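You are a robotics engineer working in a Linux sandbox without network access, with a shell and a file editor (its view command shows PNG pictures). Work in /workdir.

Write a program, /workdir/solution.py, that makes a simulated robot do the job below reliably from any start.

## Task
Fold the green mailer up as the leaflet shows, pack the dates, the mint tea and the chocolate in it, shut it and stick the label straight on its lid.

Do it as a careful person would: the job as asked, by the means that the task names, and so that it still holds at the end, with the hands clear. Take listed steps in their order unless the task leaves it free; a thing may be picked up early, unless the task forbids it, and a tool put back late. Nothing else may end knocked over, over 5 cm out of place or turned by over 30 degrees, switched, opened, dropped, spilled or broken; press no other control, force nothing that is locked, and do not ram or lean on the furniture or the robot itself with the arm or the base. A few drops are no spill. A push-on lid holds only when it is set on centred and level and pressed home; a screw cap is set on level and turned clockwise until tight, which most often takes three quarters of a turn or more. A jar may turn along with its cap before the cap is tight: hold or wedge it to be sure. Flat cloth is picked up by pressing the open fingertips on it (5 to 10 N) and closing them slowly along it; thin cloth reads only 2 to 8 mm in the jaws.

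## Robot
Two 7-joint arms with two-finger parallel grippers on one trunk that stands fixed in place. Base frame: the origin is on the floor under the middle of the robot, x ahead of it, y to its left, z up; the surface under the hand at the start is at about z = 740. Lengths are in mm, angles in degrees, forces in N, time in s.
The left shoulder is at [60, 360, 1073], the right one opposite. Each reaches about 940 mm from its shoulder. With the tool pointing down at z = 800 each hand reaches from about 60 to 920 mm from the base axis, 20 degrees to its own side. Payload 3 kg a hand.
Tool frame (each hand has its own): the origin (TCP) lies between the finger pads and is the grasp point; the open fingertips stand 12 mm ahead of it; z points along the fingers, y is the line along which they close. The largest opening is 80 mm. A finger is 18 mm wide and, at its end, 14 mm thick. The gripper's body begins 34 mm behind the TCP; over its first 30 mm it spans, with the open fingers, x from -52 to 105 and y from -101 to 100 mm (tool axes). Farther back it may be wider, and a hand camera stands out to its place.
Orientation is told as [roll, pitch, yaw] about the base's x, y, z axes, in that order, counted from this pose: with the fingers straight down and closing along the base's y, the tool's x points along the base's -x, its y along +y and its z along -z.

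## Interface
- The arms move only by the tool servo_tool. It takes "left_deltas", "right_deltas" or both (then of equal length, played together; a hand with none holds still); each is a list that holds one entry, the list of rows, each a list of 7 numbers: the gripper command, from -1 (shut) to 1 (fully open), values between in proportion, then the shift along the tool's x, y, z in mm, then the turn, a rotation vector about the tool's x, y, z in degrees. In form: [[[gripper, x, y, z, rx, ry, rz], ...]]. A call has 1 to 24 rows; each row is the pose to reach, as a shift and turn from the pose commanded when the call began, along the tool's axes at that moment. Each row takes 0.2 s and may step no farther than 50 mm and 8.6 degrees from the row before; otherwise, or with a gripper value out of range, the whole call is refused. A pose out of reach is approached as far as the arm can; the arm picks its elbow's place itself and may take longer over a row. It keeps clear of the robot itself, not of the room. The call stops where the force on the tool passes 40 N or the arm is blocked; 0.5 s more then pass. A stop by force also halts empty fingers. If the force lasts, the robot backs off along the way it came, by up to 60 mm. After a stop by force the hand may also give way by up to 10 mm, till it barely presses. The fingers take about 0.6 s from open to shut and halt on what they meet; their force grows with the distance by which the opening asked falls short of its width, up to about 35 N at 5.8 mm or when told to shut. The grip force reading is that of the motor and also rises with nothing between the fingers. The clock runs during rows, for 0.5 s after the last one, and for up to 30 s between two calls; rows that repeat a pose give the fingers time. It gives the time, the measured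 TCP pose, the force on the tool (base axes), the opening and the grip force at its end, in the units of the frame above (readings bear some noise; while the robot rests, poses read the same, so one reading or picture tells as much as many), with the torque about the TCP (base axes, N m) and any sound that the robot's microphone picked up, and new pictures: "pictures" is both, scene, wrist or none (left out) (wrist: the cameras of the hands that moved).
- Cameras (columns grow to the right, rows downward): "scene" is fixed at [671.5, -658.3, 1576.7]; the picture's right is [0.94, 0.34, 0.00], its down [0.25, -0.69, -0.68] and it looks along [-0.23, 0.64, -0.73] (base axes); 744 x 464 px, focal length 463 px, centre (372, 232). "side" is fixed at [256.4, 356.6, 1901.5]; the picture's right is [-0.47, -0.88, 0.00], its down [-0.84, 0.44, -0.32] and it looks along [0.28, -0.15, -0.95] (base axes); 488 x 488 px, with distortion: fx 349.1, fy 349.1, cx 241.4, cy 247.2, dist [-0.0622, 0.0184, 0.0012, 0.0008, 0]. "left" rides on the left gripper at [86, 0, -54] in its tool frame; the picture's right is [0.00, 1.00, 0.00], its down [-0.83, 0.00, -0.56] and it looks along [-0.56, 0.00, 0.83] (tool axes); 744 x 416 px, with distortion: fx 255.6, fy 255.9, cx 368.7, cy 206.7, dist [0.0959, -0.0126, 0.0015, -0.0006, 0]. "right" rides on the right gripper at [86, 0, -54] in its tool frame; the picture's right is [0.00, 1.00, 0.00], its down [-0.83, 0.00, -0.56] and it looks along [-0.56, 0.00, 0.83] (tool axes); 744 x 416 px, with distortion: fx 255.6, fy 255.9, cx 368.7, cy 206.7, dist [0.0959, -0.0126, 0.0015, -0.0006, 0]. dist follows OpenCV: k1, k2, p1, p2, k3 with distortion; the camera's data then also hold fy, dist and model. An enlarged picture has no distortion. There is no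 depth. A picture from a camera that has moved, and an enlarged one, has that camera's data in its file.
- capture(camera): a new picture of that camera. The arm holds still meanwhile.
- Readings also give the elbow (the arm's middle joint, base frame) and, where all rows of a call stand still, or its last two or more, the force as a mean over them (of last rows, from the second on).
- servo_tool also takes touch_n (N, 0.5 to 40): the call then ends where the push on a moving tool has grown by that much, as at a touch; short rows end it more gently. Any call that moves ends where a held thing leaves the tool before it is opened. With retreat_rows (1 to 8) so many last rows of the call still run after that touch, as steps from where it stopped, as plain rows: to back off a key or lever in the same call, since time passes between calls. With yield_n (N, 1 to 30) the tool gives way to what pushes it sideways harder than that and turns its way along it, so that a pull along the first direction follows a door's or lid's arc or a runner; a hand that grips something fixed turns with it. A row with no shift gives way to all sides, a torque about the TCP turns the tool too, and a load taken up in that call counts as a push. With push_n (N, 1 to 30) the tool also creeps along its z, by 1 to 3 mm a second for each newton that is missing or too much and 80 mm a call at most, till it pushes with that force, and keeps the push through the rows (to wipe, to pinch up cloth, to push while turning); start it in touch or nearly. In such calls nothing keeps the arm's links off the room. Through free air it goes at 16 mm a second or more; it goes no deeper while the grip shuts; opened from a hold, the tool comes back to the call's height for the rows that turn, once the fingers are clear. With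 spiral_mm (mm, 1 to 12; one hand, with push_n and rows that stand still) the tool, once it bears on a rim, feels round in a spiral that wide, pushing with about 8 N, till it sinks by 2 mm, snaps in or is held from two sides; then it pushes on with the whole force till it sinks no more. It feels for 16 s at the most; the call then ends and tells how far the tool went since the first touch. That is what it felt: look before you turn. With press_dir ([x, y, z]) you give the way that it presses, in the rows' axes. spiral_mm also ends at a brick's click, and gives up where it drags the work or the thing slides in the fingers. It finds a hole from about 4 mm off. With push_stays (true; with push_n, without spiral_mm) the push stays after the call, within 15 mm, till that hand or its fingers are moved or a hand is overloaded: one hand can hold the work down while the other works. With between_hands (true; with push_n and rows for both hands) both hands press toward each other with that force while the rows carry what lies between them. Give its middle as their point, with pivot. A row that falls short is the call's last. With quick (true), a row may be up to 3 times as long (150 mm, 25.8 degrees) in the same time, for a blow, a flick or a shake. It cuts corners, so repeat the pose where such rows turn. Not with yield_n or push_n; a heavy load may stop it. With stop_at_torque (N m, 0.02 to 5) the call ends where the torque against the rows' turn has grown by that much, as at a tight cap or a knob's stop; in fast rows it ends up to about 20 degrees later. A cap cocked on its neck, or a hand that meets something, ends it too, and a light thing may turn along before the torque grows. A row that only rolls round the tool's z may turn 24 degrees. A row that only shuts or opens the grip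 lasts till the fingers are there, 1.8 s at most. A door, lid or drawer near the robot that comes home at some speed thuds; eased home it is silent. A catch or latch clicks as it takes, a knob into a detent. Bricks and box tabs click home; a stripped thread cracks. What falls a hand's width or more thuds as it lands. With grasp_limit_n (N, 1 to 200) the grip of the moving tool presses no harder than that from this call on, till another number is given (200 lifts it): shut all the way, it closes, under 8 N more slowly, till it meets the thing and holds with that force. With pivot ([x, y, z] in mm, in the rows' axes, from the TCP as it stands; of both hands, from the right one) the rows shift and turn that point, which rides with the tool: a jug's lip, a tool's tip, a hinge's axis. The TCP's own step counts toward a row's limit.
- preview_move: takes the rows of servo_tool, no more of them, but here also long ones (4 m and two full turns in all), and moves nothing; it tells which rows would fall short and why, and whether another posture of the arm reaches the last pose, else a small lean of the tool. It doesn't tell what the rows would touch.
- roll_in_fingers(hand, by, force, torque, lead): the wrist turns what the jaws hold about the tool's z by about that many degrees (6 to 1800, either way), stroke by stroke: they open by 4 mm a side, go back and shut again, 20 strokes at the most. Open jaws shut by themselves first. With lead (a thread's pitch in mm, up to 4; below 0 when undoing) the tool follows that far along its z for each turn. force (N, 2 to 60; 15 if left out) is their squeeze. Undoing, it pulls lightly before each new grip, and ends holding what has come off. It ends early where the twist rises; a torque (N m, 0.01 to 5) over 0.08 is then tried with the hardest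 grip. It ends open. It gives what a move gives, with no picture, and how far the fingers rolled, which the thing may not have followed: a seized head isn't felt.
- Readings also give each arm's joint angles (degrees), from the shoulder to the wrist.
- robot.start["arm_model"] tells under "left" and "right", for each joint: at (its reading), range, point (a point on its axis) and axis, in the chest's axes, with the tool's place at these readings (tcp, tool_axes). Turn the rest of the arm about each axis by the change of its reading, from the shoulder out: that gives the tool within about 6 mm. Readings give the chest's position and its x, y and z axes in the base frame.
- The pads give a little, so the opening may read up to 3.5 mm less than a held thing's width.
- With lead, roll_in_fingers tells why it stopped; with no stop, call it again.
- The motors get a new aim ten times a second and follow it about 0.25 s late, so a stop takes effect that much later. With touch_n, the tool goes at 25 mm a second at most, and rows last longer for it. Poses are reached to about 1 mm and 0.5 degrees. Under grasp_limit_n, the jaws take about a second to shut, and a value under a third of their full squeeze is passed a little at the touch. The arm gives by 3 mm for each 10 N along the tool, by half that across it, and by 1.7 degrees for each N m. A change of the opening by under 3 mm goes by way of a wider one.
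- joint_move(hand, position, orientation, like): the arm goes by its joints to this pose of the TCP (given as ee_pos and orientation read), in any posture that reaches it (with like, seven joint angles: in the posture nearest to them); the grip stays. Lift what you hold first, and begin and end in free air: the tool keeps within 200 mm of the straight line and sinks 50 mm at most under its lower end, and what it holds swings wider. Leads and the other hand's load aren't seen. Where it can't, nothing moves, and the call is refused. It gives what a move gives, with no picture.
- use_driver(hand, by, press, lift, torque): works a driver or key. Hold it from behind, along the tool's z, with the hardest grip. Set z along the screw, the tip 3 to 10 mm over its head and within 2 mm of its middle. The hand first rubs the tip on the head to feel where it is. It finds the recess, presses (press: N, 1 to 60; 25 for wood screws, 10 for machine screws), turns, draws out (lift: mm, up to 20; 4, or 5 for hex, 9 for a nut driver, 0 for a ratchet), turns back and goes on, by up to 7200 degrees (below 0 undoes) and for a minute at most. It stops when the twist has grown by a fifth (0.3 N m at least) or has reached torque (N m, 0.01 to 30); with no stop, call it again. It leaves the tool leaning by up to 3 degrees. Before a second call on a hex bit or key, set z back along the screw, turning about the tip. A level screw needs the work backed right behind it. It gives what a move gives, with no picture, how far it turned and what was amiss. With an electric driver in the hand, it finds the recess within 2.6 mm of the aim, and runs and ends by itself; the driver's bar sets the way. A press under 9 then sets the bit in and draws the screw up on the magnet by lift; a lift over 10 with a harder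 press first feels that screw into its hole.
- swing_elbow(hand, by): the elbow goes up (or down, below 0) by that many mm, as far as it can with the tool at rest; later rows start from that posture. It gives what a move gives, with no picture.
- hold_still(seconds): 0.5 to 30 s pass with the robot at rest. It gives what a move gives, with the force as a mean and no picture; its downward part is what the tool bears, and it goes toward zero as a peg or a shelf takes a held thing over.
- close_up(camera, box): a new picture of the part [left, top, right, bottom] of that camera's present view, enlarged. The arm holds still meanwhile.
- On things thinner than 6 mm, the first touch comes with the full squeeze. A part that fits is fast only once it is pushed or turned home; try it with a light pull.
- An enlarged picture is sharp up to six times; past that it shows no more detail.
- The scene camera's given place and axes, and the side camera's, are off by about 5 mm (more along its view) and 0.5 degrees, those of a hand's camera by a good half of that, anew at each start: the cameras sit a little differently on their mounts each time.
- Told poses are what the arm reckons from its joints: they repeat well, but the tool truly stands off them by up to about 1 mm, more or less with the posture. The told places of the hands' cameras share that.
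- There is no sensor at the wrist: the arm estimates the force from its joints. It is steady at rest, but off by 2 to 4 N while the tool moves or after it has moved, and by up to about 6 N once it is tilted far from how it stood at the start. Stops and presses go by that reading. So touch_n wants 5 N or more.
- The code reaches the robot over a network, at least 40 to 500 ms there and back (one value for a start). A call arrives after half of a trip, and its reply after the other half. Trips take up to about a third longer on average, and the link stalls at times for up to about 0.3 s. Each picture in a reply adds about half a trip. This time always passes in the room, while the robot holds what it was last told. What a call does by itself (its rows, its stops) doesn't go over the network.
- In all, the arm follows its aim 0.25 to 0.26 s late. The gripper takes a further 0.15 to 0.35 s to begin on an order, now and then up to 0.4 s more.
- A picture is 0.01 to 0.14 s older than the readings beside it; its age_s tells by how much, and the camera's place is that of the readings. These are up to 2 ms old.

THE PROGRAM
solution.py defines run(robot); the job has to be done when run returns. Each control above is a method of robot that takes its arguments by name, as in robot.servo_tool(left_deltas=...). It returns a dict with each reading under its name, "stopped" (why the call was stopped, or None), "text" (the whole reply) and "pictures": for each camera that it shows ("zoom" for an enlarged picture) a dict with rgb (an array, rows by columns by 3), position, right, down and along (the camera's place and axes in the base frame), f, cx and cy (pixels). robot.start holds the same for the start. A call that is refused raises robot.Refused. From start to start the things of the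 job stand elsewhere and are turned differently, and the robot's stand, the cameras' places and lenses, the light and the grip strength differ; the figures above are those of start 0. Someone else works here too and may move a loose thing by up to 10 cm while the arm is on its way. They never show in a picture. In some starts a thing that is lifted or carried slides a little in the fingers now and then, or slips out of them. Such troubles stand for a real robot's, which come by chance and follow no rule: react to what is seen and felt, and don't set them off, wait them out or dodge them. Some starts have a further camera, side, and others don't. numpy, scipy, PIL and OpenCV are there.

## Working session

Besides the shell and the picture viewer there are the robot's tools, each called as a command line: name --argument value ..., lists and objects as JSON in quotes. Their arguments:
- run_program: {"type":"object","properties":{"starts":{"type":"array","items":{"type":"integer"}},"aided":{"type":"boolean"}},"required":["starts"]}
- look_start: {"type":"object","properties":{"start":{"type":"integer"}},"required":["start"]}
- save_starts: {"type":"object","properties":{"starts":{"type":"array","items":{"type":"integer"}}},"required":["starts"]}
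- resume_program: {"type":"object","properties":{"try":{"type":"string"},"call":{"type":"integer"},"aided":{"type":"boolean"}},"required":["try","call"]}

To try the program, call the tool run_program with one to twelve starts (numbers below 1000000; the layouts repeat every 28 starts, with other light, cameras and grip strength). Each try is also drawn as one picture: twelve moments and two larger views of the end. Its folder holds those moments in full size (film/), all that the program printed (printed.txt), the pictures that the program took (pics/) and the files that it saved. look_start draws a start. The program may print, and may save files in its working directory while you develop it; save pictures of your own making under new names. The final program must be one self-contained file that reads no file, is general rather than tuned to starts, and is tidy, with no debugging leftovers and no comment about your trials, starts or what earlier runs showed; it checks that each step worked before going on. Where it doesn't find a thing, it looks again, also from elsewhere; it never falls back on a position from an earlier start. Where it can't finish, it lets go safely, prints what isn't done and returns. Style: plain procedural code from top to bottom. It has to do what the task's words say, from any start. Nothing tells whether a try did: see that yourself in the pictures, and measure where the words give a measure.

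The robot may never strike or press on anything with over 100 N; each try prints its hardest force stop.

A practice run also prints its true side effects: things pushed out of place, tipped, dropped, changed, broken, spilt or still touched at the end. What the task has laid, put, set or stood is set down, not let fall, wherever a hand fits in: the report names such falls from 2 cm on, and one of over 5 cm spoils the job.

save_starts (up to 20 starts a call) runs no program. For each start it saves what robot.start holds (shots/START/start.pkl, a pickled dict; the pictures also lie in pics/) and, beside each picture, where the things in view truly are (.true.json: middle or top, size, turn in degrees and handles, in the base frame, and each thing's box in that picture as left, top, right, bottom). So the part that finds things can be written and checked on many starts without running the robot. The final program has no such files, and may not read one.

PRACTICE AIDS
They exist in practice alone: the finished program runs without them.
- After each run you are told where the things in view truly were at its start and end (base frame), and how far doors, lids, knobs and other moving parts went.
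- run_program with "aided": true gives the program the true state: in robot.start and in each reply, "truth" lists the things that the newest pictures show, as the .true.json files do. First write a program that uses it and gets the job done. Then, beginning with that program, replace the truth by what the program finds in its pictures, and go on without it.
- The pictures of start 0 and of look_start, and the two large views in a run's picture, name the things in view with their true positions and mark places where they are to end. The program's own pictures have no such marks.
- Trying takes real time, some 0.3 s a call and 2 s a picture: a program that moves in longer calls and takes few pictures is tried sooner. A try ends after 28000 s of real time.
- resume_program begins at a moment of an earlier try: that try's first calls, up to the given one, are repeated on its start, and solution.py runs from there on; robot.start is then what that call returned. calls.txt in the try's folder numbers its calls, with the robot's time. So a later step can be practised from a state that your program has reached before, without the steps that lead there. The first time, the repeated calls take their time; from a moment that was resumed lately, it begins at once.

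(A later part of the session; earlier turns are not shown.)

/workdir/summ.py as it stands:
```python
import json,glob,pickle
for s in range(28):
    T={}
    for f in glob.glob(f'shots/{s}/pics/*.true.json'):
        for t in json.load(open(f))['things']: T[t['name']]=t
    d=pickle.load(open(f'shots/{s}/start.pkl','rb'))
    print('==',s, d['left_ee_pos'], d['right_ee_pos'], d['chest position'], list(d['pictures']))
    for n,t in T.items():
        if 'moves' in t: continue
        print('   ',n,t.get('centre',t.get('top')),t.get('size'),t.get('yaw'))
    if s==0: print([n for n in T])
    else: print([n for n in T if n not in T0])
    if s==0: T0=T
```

run_program --starts '[2]' --aided true

```text
start 2: the program ran to its end; ended at 31 s after 32 calls; force stops 0; side effects: none; picture: runs/004_start2/film.png
truly, at the start (base frame, mm): green mailer middle [564.0, 95.0, 741.0], turned -60.0 degrees; dates middle [707.0, 394.0, 757.0], turned -106.0 degrees; green mailer inside top [568.0, 97.0, 743.0], turned -60.0 degrees; mint tea middle [626.0, 418.0, 757.0], turned -106.0 degrees; chocolate middle [544.0, 443.0, 757.0], turned -106.0 degrees; label middle [609.0, -311.0, 815.0], turned -73.0 degrees; green mailer right front ear middle [551.0, -55.0, 741.0], turned to -0.0 degrees (shut 90.0, open 0.0); green mailer right outer wall middle [634.0, -26.0, 741.0], turned to -0.0 degrees (shut 90.0, open 0.0); green mailer front wall middle [488.0, 51.0, 741.0], turned to -0.0 degrees (shut 90.0, open 0.0); green mailer right wall top middle [654.0, -61.0, 741.0], turned to 0.0 degrees (shut 90.0, open 0.0); green mailer right inner wall middle [674.0, -95.0, 741.0], turned to 0.0 degrees (shut 90.0, open 0.0); green mailer right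 back ear middle [701.0, 32.0, 741.0], turned to 0.0 degrees (shut 90.0, open 0.0); green mailer left inner wall middle [455.0, 284.0, 741.0], turned to 0.0 degrees (shut 90.0, open 0.0); green mailer back wall middle [641.0, 139.0, 741.0], turned to -0.0 degrees (shut 90.0, open 0.0); green mailer left wall top middle [475.0, 251.0, 741.0], turned to 0.0 degrees (shut 90.0, open 0.0); green mailer left front ear middle [428.0, 158.0, 741.0], turned to -0.0 degrees (shut 90.0, open 0.0)
truly, at the end (base frame, mm): green mailer middle [564.0, 95.0, 741.0], turned -60.0 degrees; dates middle [707.0, 394.0, 757.0], turned -106.0 degrees; green mailer inside top [568.0, 97.0, 743.0], turned -60.0 degrees; mint tea middle [626.0, 418.0, 757.0], turned -106.0 degrees; chocolate middle [544.0, 443.0, 757.0], turned -106.0 degrees; label middle [609.0, -311.0, 815.0], turned -73.0 degrees; label feeder middle [655.0, -297.0, 777.0], turned -73.0 degrees; prayer mat middle [670.0, -545.0, 742.0], its own corners [[492.0, -427.0, 741.0], [492.0, -666.0, 741.0], [849.0, -669.0, 741.0], [849.0, -421.0, 741.0]], 100% lying open; green mailer right front ear middle [551.0, -55.0, 741.0], turned to -0.0 degrees (shut 90.0, open 0.0); green mailer right inner wall middle [674.0, -95.0, 741.0], turned to 0.0 degrees (shut 90.0, open 0.0); green mailer right wall top middle [654.0, -61.0, 741.0], turned to 0.0 degrees (shut 90.0, open 0.0); green mailer right outer wall middle [634.0, -26.0, 741.0], turned to -0.0 degrees (shut 90.0, open 0.0); green mailer left inner wall middle [455.0, 284.0, 741.0], turned to 0.0 degrees (shut 90.0, open 0.0); beige work board middle [626.0, 418.0, 744.0], turned -106.0 degrees; green mailer left wall top middle [475.0, 251.0, 741.0], turned to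 0.0 degrees (shut 90.0, open 0.0); green mailer front wall middle [488.0, 51.0, 741.0], turned to -0.0 degrees (shut 90.0, open 0.0)
truly, parts that move: green mailer right front ear turns from 90 (shut) to 0 (open) degrees: -0 at the start, -0 to -0 on the way, -0 at the end; green mailer right outer wall turns from 90 (shut) to 0 (open) degrees: -0 at the start, -0 to -0 on the way, -0 at the end; green mailer front wall turns from 90 (shut) to 0 (open) degrees: -0 at the start, -0 to -0 on the way, -0 at the end; green mailer right wall top turns from 90 (shut) to 0 (open) degrees: 0 at the start, 0 to 0 on the way, 0 at the end; green mailer right inner wall turns from 90 (shut) to 0 (open) degrees: 0 at the start, 0 to 0 on the way, 0 at the end; green mailer right back ear turns from 90 (shut) to 0 (open) degrees: 0 at the start, 0 to 0 on the way, 0 at the end; green mailer left inner wall turns from 90 (shut) to 0 (open) degrees: 0 at the start, 0 to 0 on the way, 0 at the end; green mailer back wall turns from 90 (shut) to 0 (open) degrees: -0 at the start, -0 to -0 on the way, -0 at the end
```

```bash
cd /workdir; cat > vz.py <<'E'
import numpy as np, json, cv2
from PIL import Image
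def load(p):
    d=json.load(open(p+'.json')); d={k:(np.array(v) if isinstance(v,list) else v) for k,v in d.items()}
    d['rgb']=np.array(Image.open(p+'.png').convert('RGB')); return d
def proj(c,P):
    Q=(np.asarray(P,float)-c['position'])@np.array([c['right'],c['down'],c['along']]).T
    z=np.maximum(Q[...,2],1e-3); x=Q[...,0]/z; y=Q[...,1]/z
    if 'dist' in c:
        k1,k2,p1,p2,k3=c['dist']; r=x*x+y*y; r=np.minimum(r,4); s=1+k1*r+k2*r*r
        x,y=x*s+2*p1*x*y+p2*(r+2*x*x),y*s+p1*(r+2*y*y)+2*p2*x*y
    return np.stack([c['f']*x+c['cx'],c.get('fy',c['f'])*y+c['cy']],-1)
def mosaic(cs,P):
    acc=np.zeros(P.shape); W=np.zeros(P.shape[:2])+1e-9
    for c in cs:
        uv=(proj(c,P)-0.5).astype(np.float32); h,w=c['rgb'].shape[:2]
        im=cv2.remap(c['rgb'],uv[...,0],uv[...,1],cv2.INTER_CUBIC)
        wt=np.clip(np.minimum(np.minimum(uv[...,0],w-1-uv[...,0]),np.minimum(uv[...,1],h-1-uv[...,1])),0,None)**4
        acc+=im*wt[...,None]; W+=wt
    return (acc/W[...,None]).clip(0,255).astype(np.uint8)
def sheet(files,out,cols=2,scale=1):
    ims=[Image.open(f).convert('RGB') for f in files]
    ims=[i.resize((int(i.width*scale),int(i.height*scale)),Image.LANCZOS) for i in ims]
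    w=max(i.width for i in ims); h=max(i.height for i in ims)
    W=Image.new('RGB',(w*cols,h*((len(ims)+cols-1)//cols)))
    from PIL import ImageDraw
    for k,i in enumerate(ims):
        ImageDraw.Draw(i).text((3,3),files[k].split('/')[-1][:-4],fill=(255,0,0))
        W.paste(i,(w*(k%cols),h*(k//cols)))
    W.save(out)
E
python3 -c "
from vz import *
R='runs/004_start2/'
c=load(R+'L0')
u,v=np.meshgrid(np.arange(500,210,-1/6),np.arange(240,50,-1/6))
P=c['position']+300*(c['along']+((u-c['cx'])/c['f'])[...,None]*c['right']+((v-c['cy'])/c['f'])[...,None]*c['down'])
Image.fromarray(mosaic([load(R+f'Lz{i}{j}') for i in range(3) for j in range(3)],P)).save('pics/leaf.png')
a=np.radians(-60); ex=np.array([np.cos(a),np.sin(a),0]); ey=np.array([-np.sin(a),np.cos(a),0])
u,v=np.meshgrid(np.arange(-280,280,0.4),np.arange(320,-150,-0.4))
P=np.array([564,95,743])+u[...,None]*ex+v[...,None]*ey
Image.fromarray(mosaic([load(R+f'Rz{i}{j}') for i in range(3) for j in range(4)],P)).save('pics/blank.png')
sheet([R+f'F{i}.png' for i in range(4)]+['runs/003_start2/feeder.png','runs/003_start2/hand.png'],'pics/f.png')
"
```

```text
(no output)
```

View /workdir/pics/leaf.png

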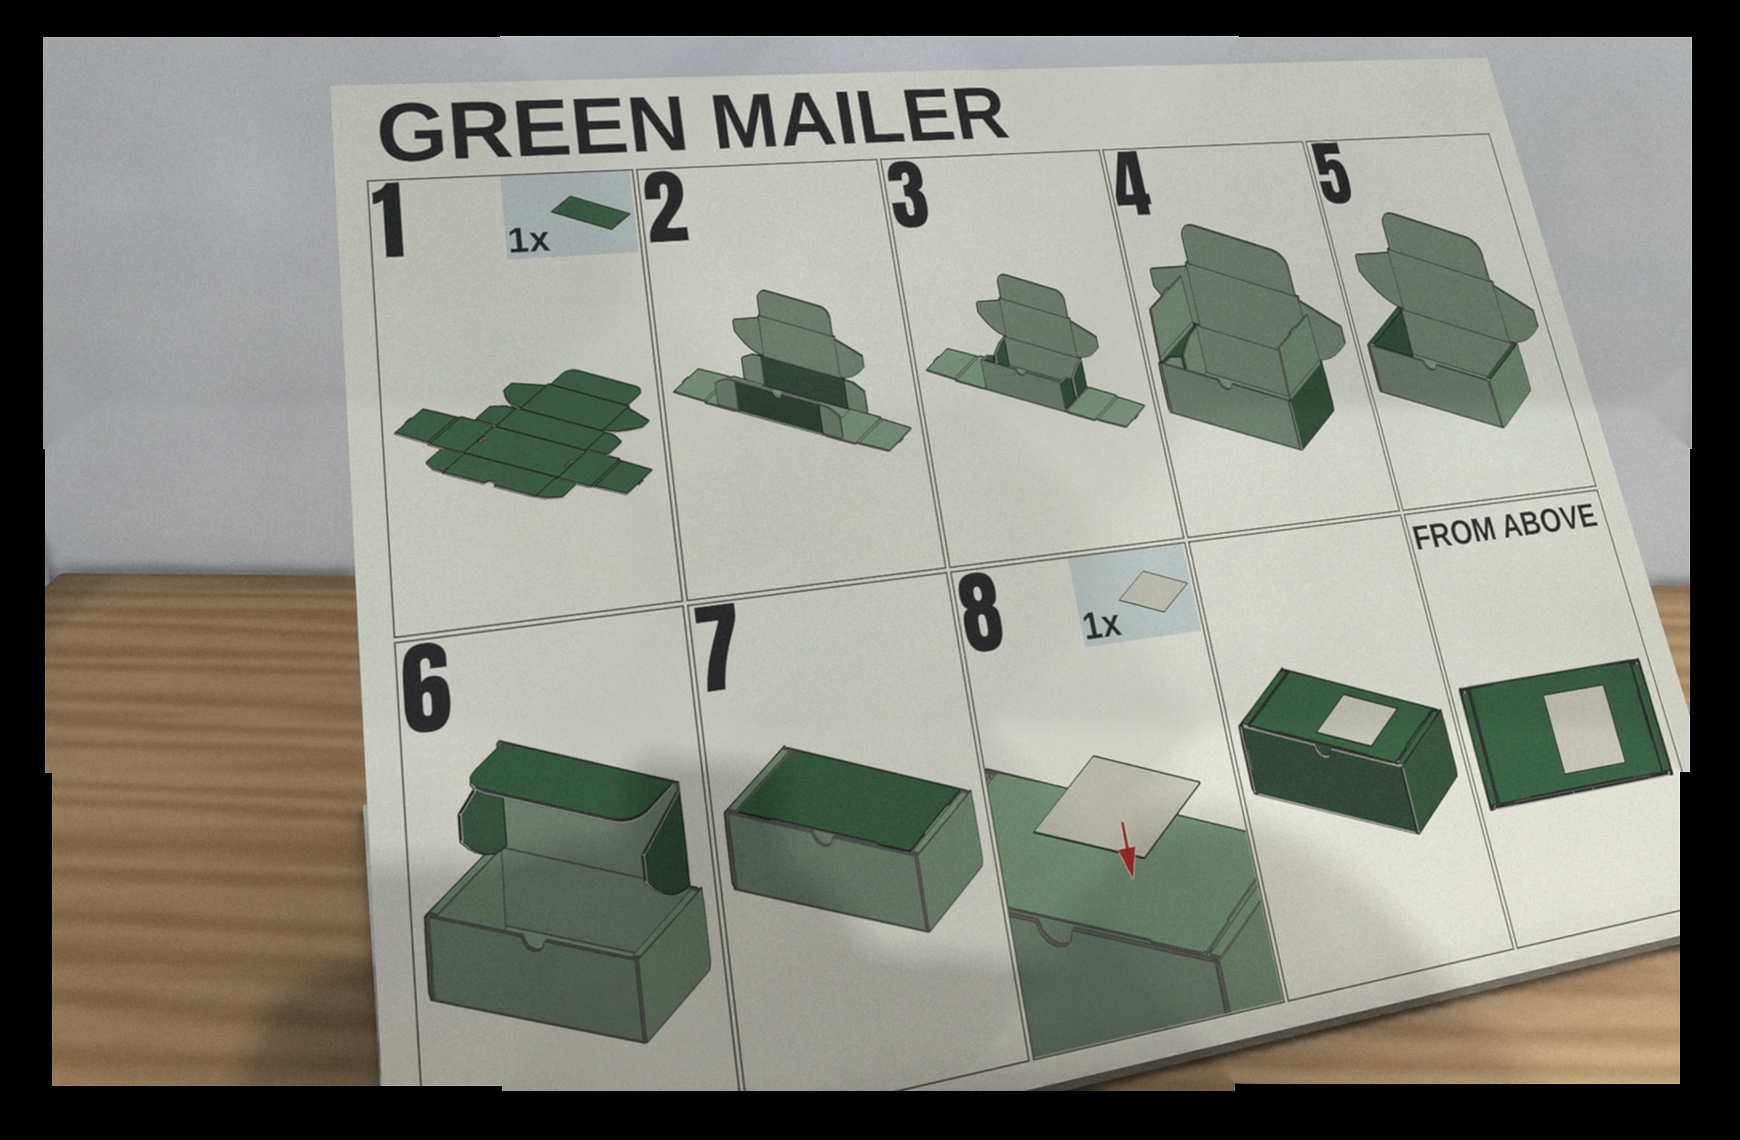

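View /workdir/pics/blank.png

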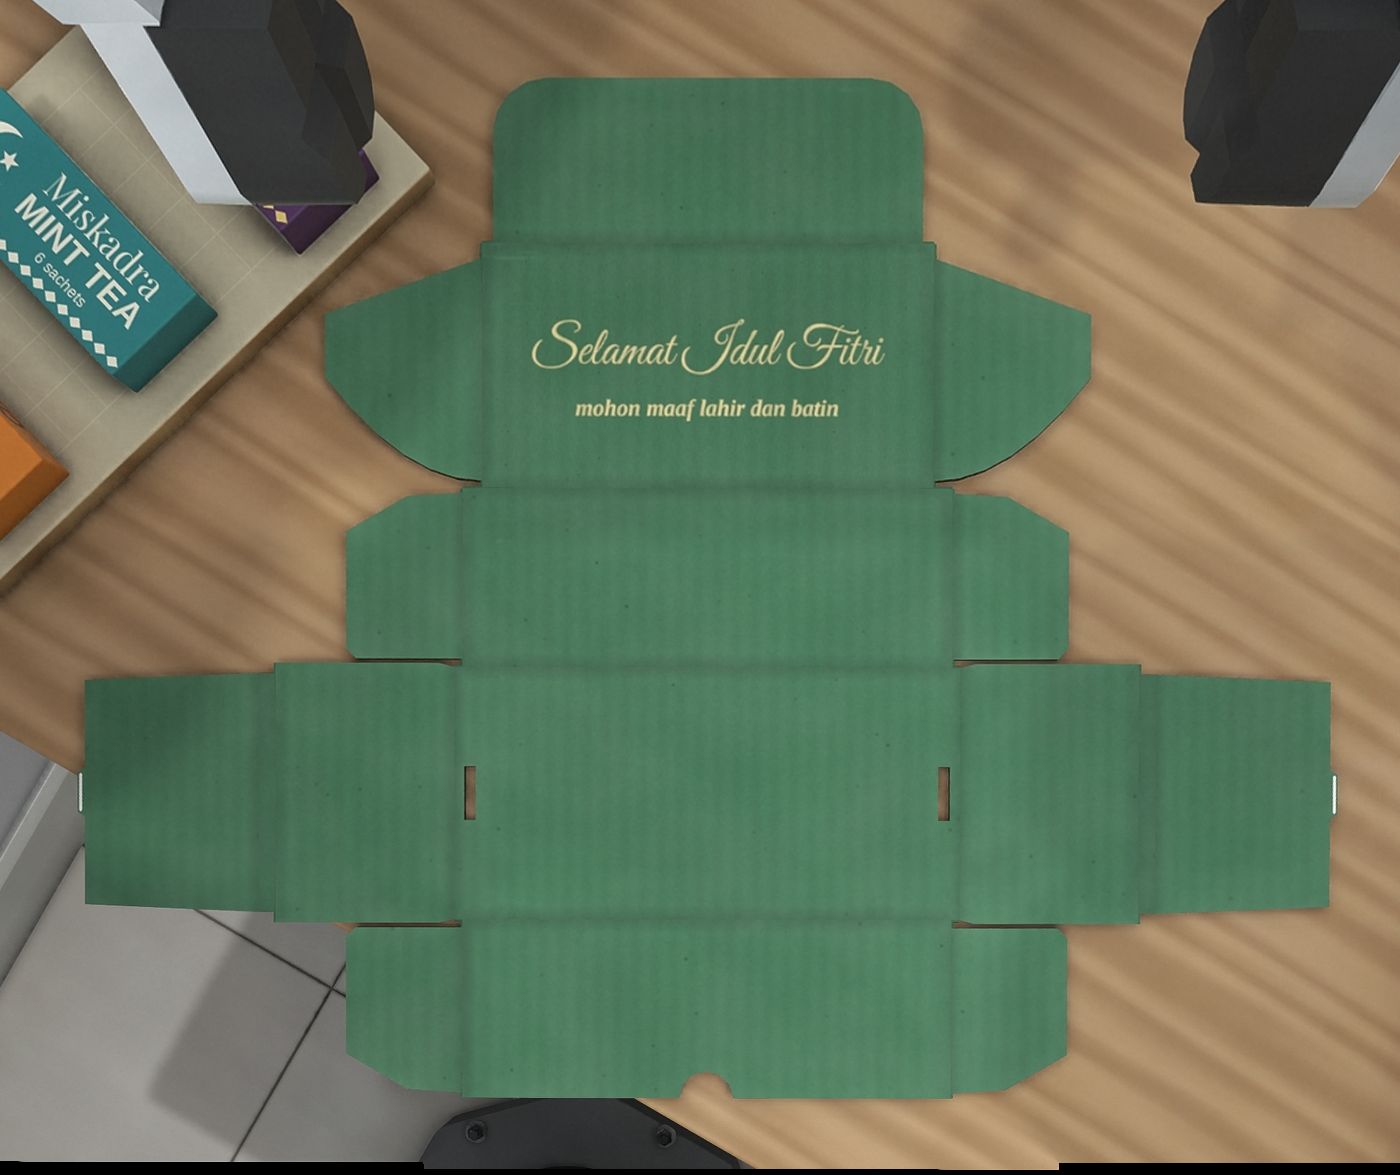

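View /workdir/pics/f.png

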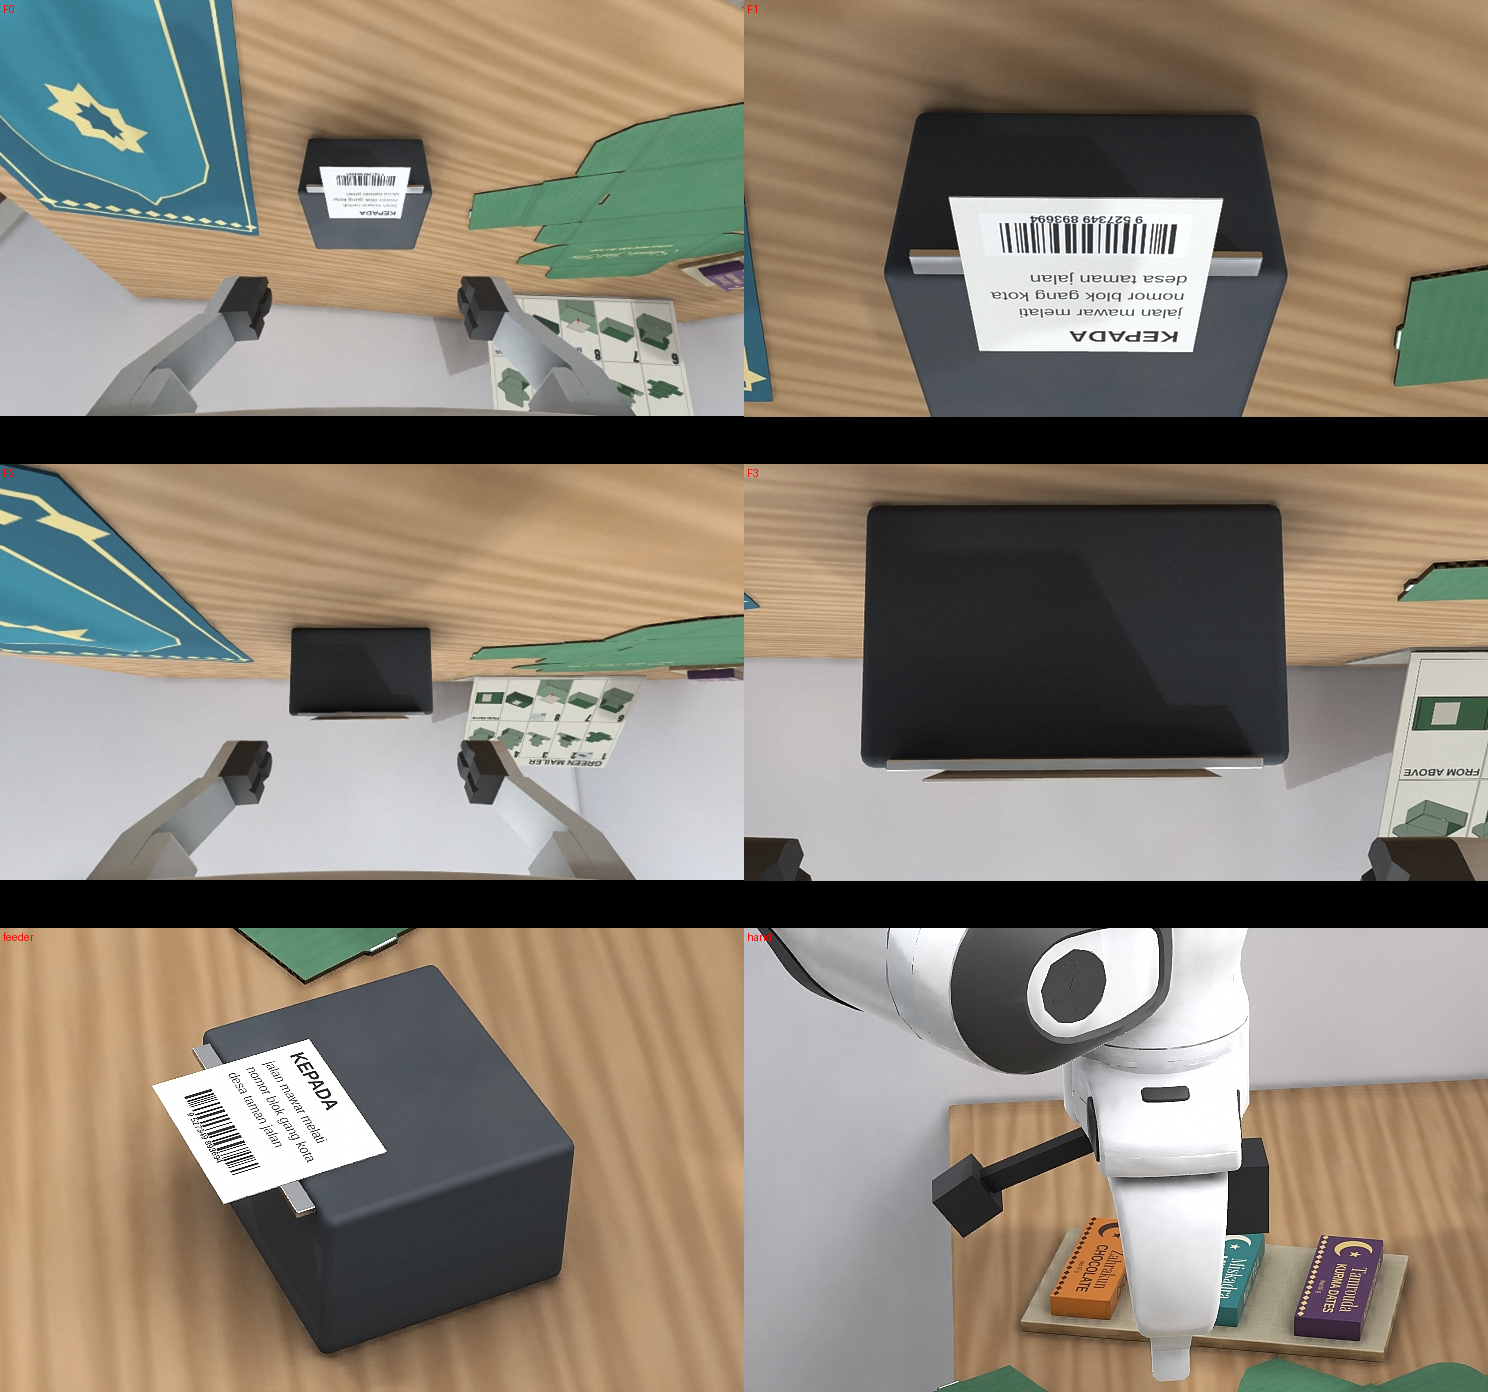

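```bash
cd /workdir; python3 -c "import mujoco" 2>&1 | tail -1; python3 -c "import matplotlib; print('mpl')" 2>&1 | tail -1; which gcc g++; mkdir -p exp
cat > lib0.py <<'E'
import json
import numpy as np
import cv2
from PIL import Image
from scipy.spatial.transform import Rotation as Rot

HANDS = ('left', 'right')
DOWN = np.diag([-1.0, 1.0, -1.0])
S = {}

def rot(axis, deg):
    return Rot.from_euler(axis, deg, degrees=True).as_matrix()

def measured(h):
    r = S['last']
    return np.array(r[h + '_ee_pos'], float), rot('xyz', r[h + '_orientation']) @ DOWN

def begin(robot):
    S.update(robot=robot, last=robot.start, aim={}, grip={}, T={}, n=0)
    for h in HANDS:
        S['aim'][h] = measured(h)
        S['grip'][h] = robot.start[h + '_grip_width']
    S['o'] = np.zeros(3); S['R'] = np.eye(3)
    note(robot.start)

def note(r):
    t = r.get('truth')
    if t is not None:
        t = t['things'] if isinstance(t, dict) else t
        S['seen'] = [x['name'] for x in t]
        for x in t: S['T'][x['name']] = x

def frame_truth():
    m = S['T']['green mailer']
    S['o'] = np.array([m['centre'][0], m['centre'][1], 740.0]); S['R'] = rot('z', m['yaw'] + 90)

def P(x, y, z, yaw=0, lx=0, ly=0, g=None, at=(0, 0, 12)):
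    """tool point `at` placed at work point; hand leans by lx toward +X, ly toward +Y"""
    R = S['R'] @ rot('y', lx) @ rot('x', -ly) @ rot('z', yaw) @ DOWN
    return S['o'] + S['R'] @ np.array([x, y, z], float) - R @ np.array(at, float), R, g

def tip(h, at=(0, 0, 12)):
    p, R = measured(h)
    return S['R'].T @ (p + R @ np.array(at, float) - S['o'])

def force(h):
    return S['R'].T @ np.array(S['last'][h + '_contact_force'])

def move(left=None, right=None, v=40, w=8, hold=0, **kw):
    ways = {h: (x if isinstance(x, list) else [x]) for h, x in (('left', left), ('right', right)) if x is not None}
    n = max(len(x) for x in ways.values())
    rows = {h: [] for h in ways}
    cur = {h: S['aim'][h] + (S['grip'][h],) for h in ways}
    for i in range(n):
        nxt = {h: x[min(i, len(x) - 1)] for h, x in ways.items()}
        rv = {h: Rot.from_matrix(cur[h][1].T @ nxt[h][1]).as_rotvec() for h in ways}
        k = max(1, *[int(np.ceil(max(np.linalg.norm(nxt[h][0] - cur[h][0]) / v, np.degrees(np.linalg.norm(rv[h])) / w) - 1e-6)) for h in ways])
        for h in ways:
            g = cur[h][2] if nxt[h][2] is None else nxt[h][2]
            for j in range(1, k + 1):
                s = j / k
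                rows[h].append((cur[h][0] + s * (nxt[h][0] - cur[h][0]), cur[h][1] @ Rot.from_rotvec(s * rv[h]).as_matrix(), g))
            cur[h] = rows[h][-1]
    for h in ways: rows[h] += [rows[h][-1]] * hold
    total = len(rows[h])
    for a in range(0, total, 24):
        args = {}
        for h in ways:
            p0, R0 = S['aim'][h]
            args[h + '_deltas'] = [[[float(np.clip(g / 40 - 1, -1, 1))] + (R0.T @ (p - p0)).tolist() + Rot.from_matrix(R0.T @ R).as_rotvec(degrees=True).tolist() for p, R, g in rows[h][a:a + 24]]]
        r = S['last'] = S['robot'].servo_tool(**args, **kw); S['n'] += 1
        note(r)
        extra = [l for l in r['text'].split('\n') if not l.startswith(('left_', 'right_', 'chest', 'clock'))]
        if extra: print('   !', S['n'], ' | '.join(extra)[:300])
        for h in ways:
            p, R, g = rows[h][a:a + 24][-1]
            S['grip'][h] = g
            S['aim'][h] = (p, R)
            if r['stopped'] or 'push_n' in kw or 'yield_n' in kw:
                S['aim'][h] = measured(h)
        if r['stopped']:
            return r['stopped']
    return None

def rel(h, dx=0, dy=0, dz=0, g=None):
    p, R = S['aim'][h]
    return p + S['R'] @ np.array([dx, dy, dz], float), R, g

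def short(n):
    return ''.join(w[0] for w in n.split()[2:]).upper()

def st(tag=''):
    m = S['T'].get('green mailer')
    s = f"[{S['n']}] {tag} t={S['last']['clock']:.0f}"
    for h in HANDS:
        s += f" {h[0].upper()}{np.round(tip(h), 1).tolist()} F{np.round(force(h)).astype(int).tolist()} g{S['last'][h + '_grip_width']:.0f}".replace(', ', ',')
    if m:
        c = S['R'].T @ (np.array(m['centre']) - S['o'])
        s += f" box{np.round(c).astype(int).tolist()} y{m['yaw']:.0f} t{m['tilt']} ".replace(', ', ',')
        s += ' '.join(f"{short(n)}={S['T'][n]['now']:.0f}" for n in sorted(S['seen']) if 'now' in S['T'][n] and abs(S['T'][n]['now']) >= 1)
    print(s)

def keep(r, k, n):
    p = r['pictures'][k]
    Image.fromarray(p['rgb']).save(n + '.png')
    json.dump({a: (np.asarray(b).tolist()) for a, b in p.items() if a != 'rgb'}, open(n + '.json', 'w'))

def snap(n, cam='scene', at=(30, 0, 60), size=260):
    c = S.get('cam_' + cam) if cam in ('scene', 'side') else None
    if c is None:
        c = (S['robot'].start.get('pictures') or {}).get(cam) if cam in ('scene', 'side') else None
        if c is None:
            r = S['robot'].capture(camera=cam); S['n'] += 1; note(r)
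            c = r['pictures'][cam]
            if cam in HANDS: return keep(r, cam, n)
        S['cam_' + cam] = c
    q = np.array([c['right'], c['down'], c['along']]) @ (S['o'] + S['R'] @ np.array(at, float) - c['position'])
    u, v, d = c['cx'] + c['f'] * q[0] / q[2], c['cy'] + c['f'] * q[1] / q[2], c['f'] * size / q[2]
    hh, ww = c['rgb'].shape[:2]
    r = S['robot'].close_up(camera=cam, box=[int(max(0, u - d)), int(max(0, v - d * hh / ww)), int(min(ww, u + d)), int(min(hh, v + d * hh / ww))]); S['n'] += 1
    note(r); keep(r, 'zoom', n)
E
cat > exp/e1.py <<'E'
def run(robot):
    begin(robot); frame_truth()
    move(left=P(0,200,300,0,g=0), right=P(0,-100,400,90,ly=-56,g=80))
    r=robot.close_up(camera='right',box=[222,120,522,290]); keep(r,'zoom','h0'); print(measured('left'))
    move(left=P(0,200,300,-90,g=0))
    r=robot.close_up(camera='right',box=[222,120,522,290]); keep(r,'zoom','h1'); print(measured('left'))
    move(left=P(0,100,340,-90,g=20))
    r=robot.close_up(camera='right',box=[300,170,440,250]); keep(r,'zoom','h2'); print(measured('left'))
    move(left=P(0,100,340,0,g=20))
    r=robot.close_up(camera='right',box=[300,170,440,250]); keep(r,'zoom','h3'); print(measured('left'))
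    S['n']+=4
    move(left=P(0,165,60,-90,ly=10,g=60), right=P(-145,-50,60,0,g=0)); st('above')
    move(left=P(0,165,8,-90,ly=10), right=P(-145,-50,8,0)); st()
    for z in (4,3,2,1,0,-1):
        move(left=P(0,165,z+1,-90,ly=10), right=P(-145,-50,z,0),hold=2); st(f'z{z}')
    move(right=P(-145,-50,0.7,0),hold=2); st()
    for x in (-137,-135,-134,-133,-132):
        move(right=P(x,-50,0.7,0),hold=2); st(f'x{x}')
    for a in (5,10,20,30,40,50):
        move(right=P(-51.3-9-71.7*np.cos(np.radians(a)),-50,0.7+71.7*np.sin(np.radians(a))),v=5); st(f'a{a}')
    snap('s1')
    for a in (60,90,120,140):
        z=40
        move(right=P(-51.3-1.5-9-(z/np.tan(np.radians(a)) if a>90 else 73*np.cos(np.radians(a))),-50,z),v=8); st(f'a{a}')
        move(right=P(-140,-50,z),v=15); st(f'rel')
    move(right=P(-140,-50,z),hold=23); st(f'wait')
    snap('s2')
E
cat lib0.py exp/e1.py > solution.py
```

```text
ModuleNotFoundError: No module named 'matplotlib'which: no gcc in (/usr/local/sbin:/usr/local/bin:/usr/sbin:/usr/bin:/sbin:/bin)
which: no g++ in (/usr/local/sbin:/usr/local/bin:/usr/sbin:/usr/bin:/sbin:/bin)
```

run_program --starts '[25]' --aided true

```text
start 25: the program ran to its end; ended at 67 s after 39 calls; force stops 0; side effects: parcel left side is still touched; picture: runs/005_start25/film.png
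truly, at the start (base frame, mm): green mailer middle [501.0, -42.0, 741.0], turned -93.0 degrees; dates middle [560.0, 454.0, 757.0], turned 14.0 degrees; green mailer inside top [505.0, -42.0, 743.0], turned -93.0 degrees; mint tea middle [581.0, 372.0, 757.0], turned 14.0 degrees; chocolate middle [601.0, 289.0, 757.0], turned 14.0 degrees; label middle [585.0, -425.0, 815.0], turned -108.0 degrees; green mailer right lid wing middle [668.0, -171.0, 741.0], turned to 0.0 degrees (shut 90.0, open 0.0); green mailer lid middle [676.0, -52.0, 741.0], turned to -0.0 degrees (shut 90.0, open 0.0); green mailer back wall middle [590.0, -47.0, 741.0], turned to -0.0 degrees (shut 90.0, open 0.0); green mailer right back ear middle [581.0, -170.0, 741.0], turned to 0.0 degrees (shut 90.0, open 0.0); green mailer tuck flap middle [758.0, -57.0, 741.0], turned to -0.0 degrees (shut 90.0, open 0.0); beige work board middle [581.0, 372.0, 744.0], turned 14.0 degrees; green mailer right outer wall middle [493.0, -182.0, 741.0], turned to -0.0 degrees (shut 90.0, open 0.0); green mailer right wall top middle [491.0, -222.0, 741.0], turned to 0.0 degrees (shut 90.0, open 0.0); green mailer left lid wing middle [682.0, 66.0, 741.0], turned to 0.0 degrees (shut 90.0, open 0.0); green mailer left back ear middle [595.0, 75.0, 741.0], turned to 0.0 degrees (shut 90.0, open 0.0)
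truly, at the end (base frame, mm): green mailer middle [502.0, -42.0, 742.0], turned -93.0 degrees; dates middle [560.0, 454.0, 757.0], turned 14.0 degrees; green mailer inside top [506.0, -42.0, 743.0], turned -93.0 degrees; mint tea middle [581.0, 372.0, 757.0], turned 14.0 degrees; chocolate middle [601.0, 289.0, 757.0], turned 14.0 degrees; label middle [585.0, -425.0, 815.0], turned -108.0 degrees; green mailer left wall top middle [513.0, 137.0, 741.0], turned to 0.6 degrees (shut 90.0, open 0.0); green mailer left outer wall middle [510.0, 98.0, 741.0], turned to -0.1 degrees (shut 90.0, open 0.0); green mailer left inner wall middle [515.0, 176.0, 742.0], turned to -0.0 degrees (shut 90.0, open 0.0); green mailer front wall middle [415.0, -37.0, 742.0], turned to 0.3 degrees (shut 90.0, open 0.0); green mailer left front ear middle [423.0, 85.0, 742.0], turned to -0.0 degrees (shut 90.0, open 0.0); green mailer left back ear middle [596.0, 75.0, 742.0], turned to -0.0 degrees (shut 90.0, open 0.0); green mailer right front ear middle [409.0, -160.0, 742.0], turned to -0.0 degrees (shut 90.0, open 0.0); green mailer right outer wall middle [495.0, -182.0, 742.0], turned to -0.0 degrees (shut 90.0, open 0.0); green mailer left lid wing middle [682.0, 67.0, 742.0], turned to 0.0 degrees (shut 90.0, open 0.0); green mailer back wall middle [590.0, -47.0, 742.0], turned to -0.0 degrees (shut 90.0, open 0.0)
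truly, parts that move: green mailer right lid wing turns from 90 (shut) to 0 (open) degrees: 0 at the start, 0 to 0 on the way, 0 at the end; green mailer lid turns from 90 (shut) to 0 (open) degrees: -0 at the start, -0 to -0 on the way, -0 at the end; green mailer back wall turns from 90 (shut) to 0 (open) degrees: -0 at the start, -0 to -0 on the way, -0 at the end; green mailer right back ear turns from 90 (shut) to 0 (open) degrees: 0 at the start, 0 to 0 on the way, -0 at the end; green mailer tuck flap turns from 90 (shut) to 0 (open) degrees: -0 at the start, -0 to -0 on the way, -0 at the end; green mailer right outer wall turns from 90 (shut) to 0 (open) degrees: -0 at the start, -0 to -0 on the way, -0 at the end; green mailer right wall top turns from 90 (shut) to 0 (open) degrees: 0 at the start, 0 to 0 on the way, -0 at the end; green mailer left lid wing turns from 90 (shut) to 0 (open) degrees: 0 at the start, 0 to 0 on the way, 0 at the end
128.1,-50.6,25.2] F[0,0,-1] g0 box[1,0,2] y-93 t0 
   ! 26 right joints allow a turn about the tool's z of: [120.0, -300.0] | head pan, tilt: [-2.0, 49.0]
[26] a30 t=39 L[0.4,165.2,4.8] F[-3,1,13] g60 R[-122.7,-50.6,36.5] F[0,1,-1] g0 box[1,0,2] y-93 t0 
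   ! 27 right joints allow a turn about the tool's z of: [120.0, -300.0] | head pan, tilt: [-2.0, 49.0]
[27] a40 t=40 L[0.4,165.2,4.8] F[-3,0,13] g60 R[-115.5,-50.4,47.4] F[0,0,-1] g0 box[1,0,2] y-93 t0 
   ! 28 right joints allow a turn about the tool's z of: [120.0, -300.0] | head pan, tilt: [-2.0, 49.0]
[28] a50 t=41 L[0.4,165.2,4.8] F[-3,1,13] g60 R[-107.1,-50.2,55.6] F[0,-1,-1] g0 box[1,0,2] y-93 t0 
   ! 30 right joints allow a turn about the tool's z of: [120.0, -300.0] | head pan, tilt: [-2.0, 49.0]
[30] a60 t=43 L[0.4,165.2,4.8] F[-3,0,13] g60 R[-98.4,-50.2,39.9] F[-1,-1,0] g0 box[1,0,2] y-93 t0 
   ! 31 right joints allow a turn about the tool's z of: [120.0, -300.0] | head pan, tilt: [-2.0, 49.0]
[31] rel t=44 L[0.4,165.2,4.8] F[-2,0,11] g60 R[-140.3,-50.6,40.7] F[0,0,0] g0 box[1,0,2] y-93 t0 
   ! 32 right joints allow a turn about the tool's z of: [120.0, -290.0] | head pan, tilt: [-2.0, 49.0]
[32] a90 t=47 L[0.5,165.2,4.8] F[-3,0,13] g60 R[-62.3,-50.4,39.9] F[0,0,-1] g0 box[1,0,2] y-93 t0 
   ! 33 right joints allow a turn about the tool's z of: [120.0, -300.0] | head pan, tilt: [-2.0, 49.0]
[33] rel t=49 L[0.5,165.1,4.8] F[-2,1,12] g60 R[-140.8,-50.3,40.6] F[0,-1,0] g0 box[1,0,2] y-93 t0 
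   ! 34 right joints allow a turn about the tool's z of: [130.0, -290.0] | head pan, tilt: [-2.0, 49.0]
[34] a120 t=52 L[0.5,165.1,4.8] F[-2,0,12] g60 R[-39.3,-50.6,39.7] F[-1,1,0] g0 box[1,0,2] y-93 t0 
   ! 35 right joints allow a turn about the tool's z of: [120.0, -300.0] | head pan, tilt: [-2.0, 49.0]
[35] rel t=55 L[0.6,165.1,4.8] F[-2,0,13] g60 R[-140.5,-50.4,40.2] F[0,-1,-1] g0 box[1,0,2] y-93 t0 
   ! 36 right joints allow a turn about the tool's z of: [130.0, -290.0] | head pan, tilt: [-2.0, 49.0]
[36] a140 t=59 L[0.6,165.1,4.8] F[-2,0,12] g60 R[-14.4,-50.1,40.2] F[0,0,0] g0 box[1,0,2] y-93 t0 
   ! 37 right joints allow a turn about the tool's z of: [120.0, -300.0] | head pan, tilt: [-2.0, 49.0]
[37] rel t=61 L[0.6,165.1,4.9] F[-2,1,12] g60 R[-140.1,-50.7,40.3] F[1,0,-1] g0 box[1,0,2] y-93 t0 
   ! 38 right joints allow a turn about the tool's z of: [120.0, -300.0] | head pan, tilt: [-2.0, 49.0]
[38] wait t=67 L[0.7,165.1,4.8] F[-2,0,12] g60 R[-139.9,-50.7,40.1] F[1,-1,-1] g0 box[1,0,2] y-93 t0
```

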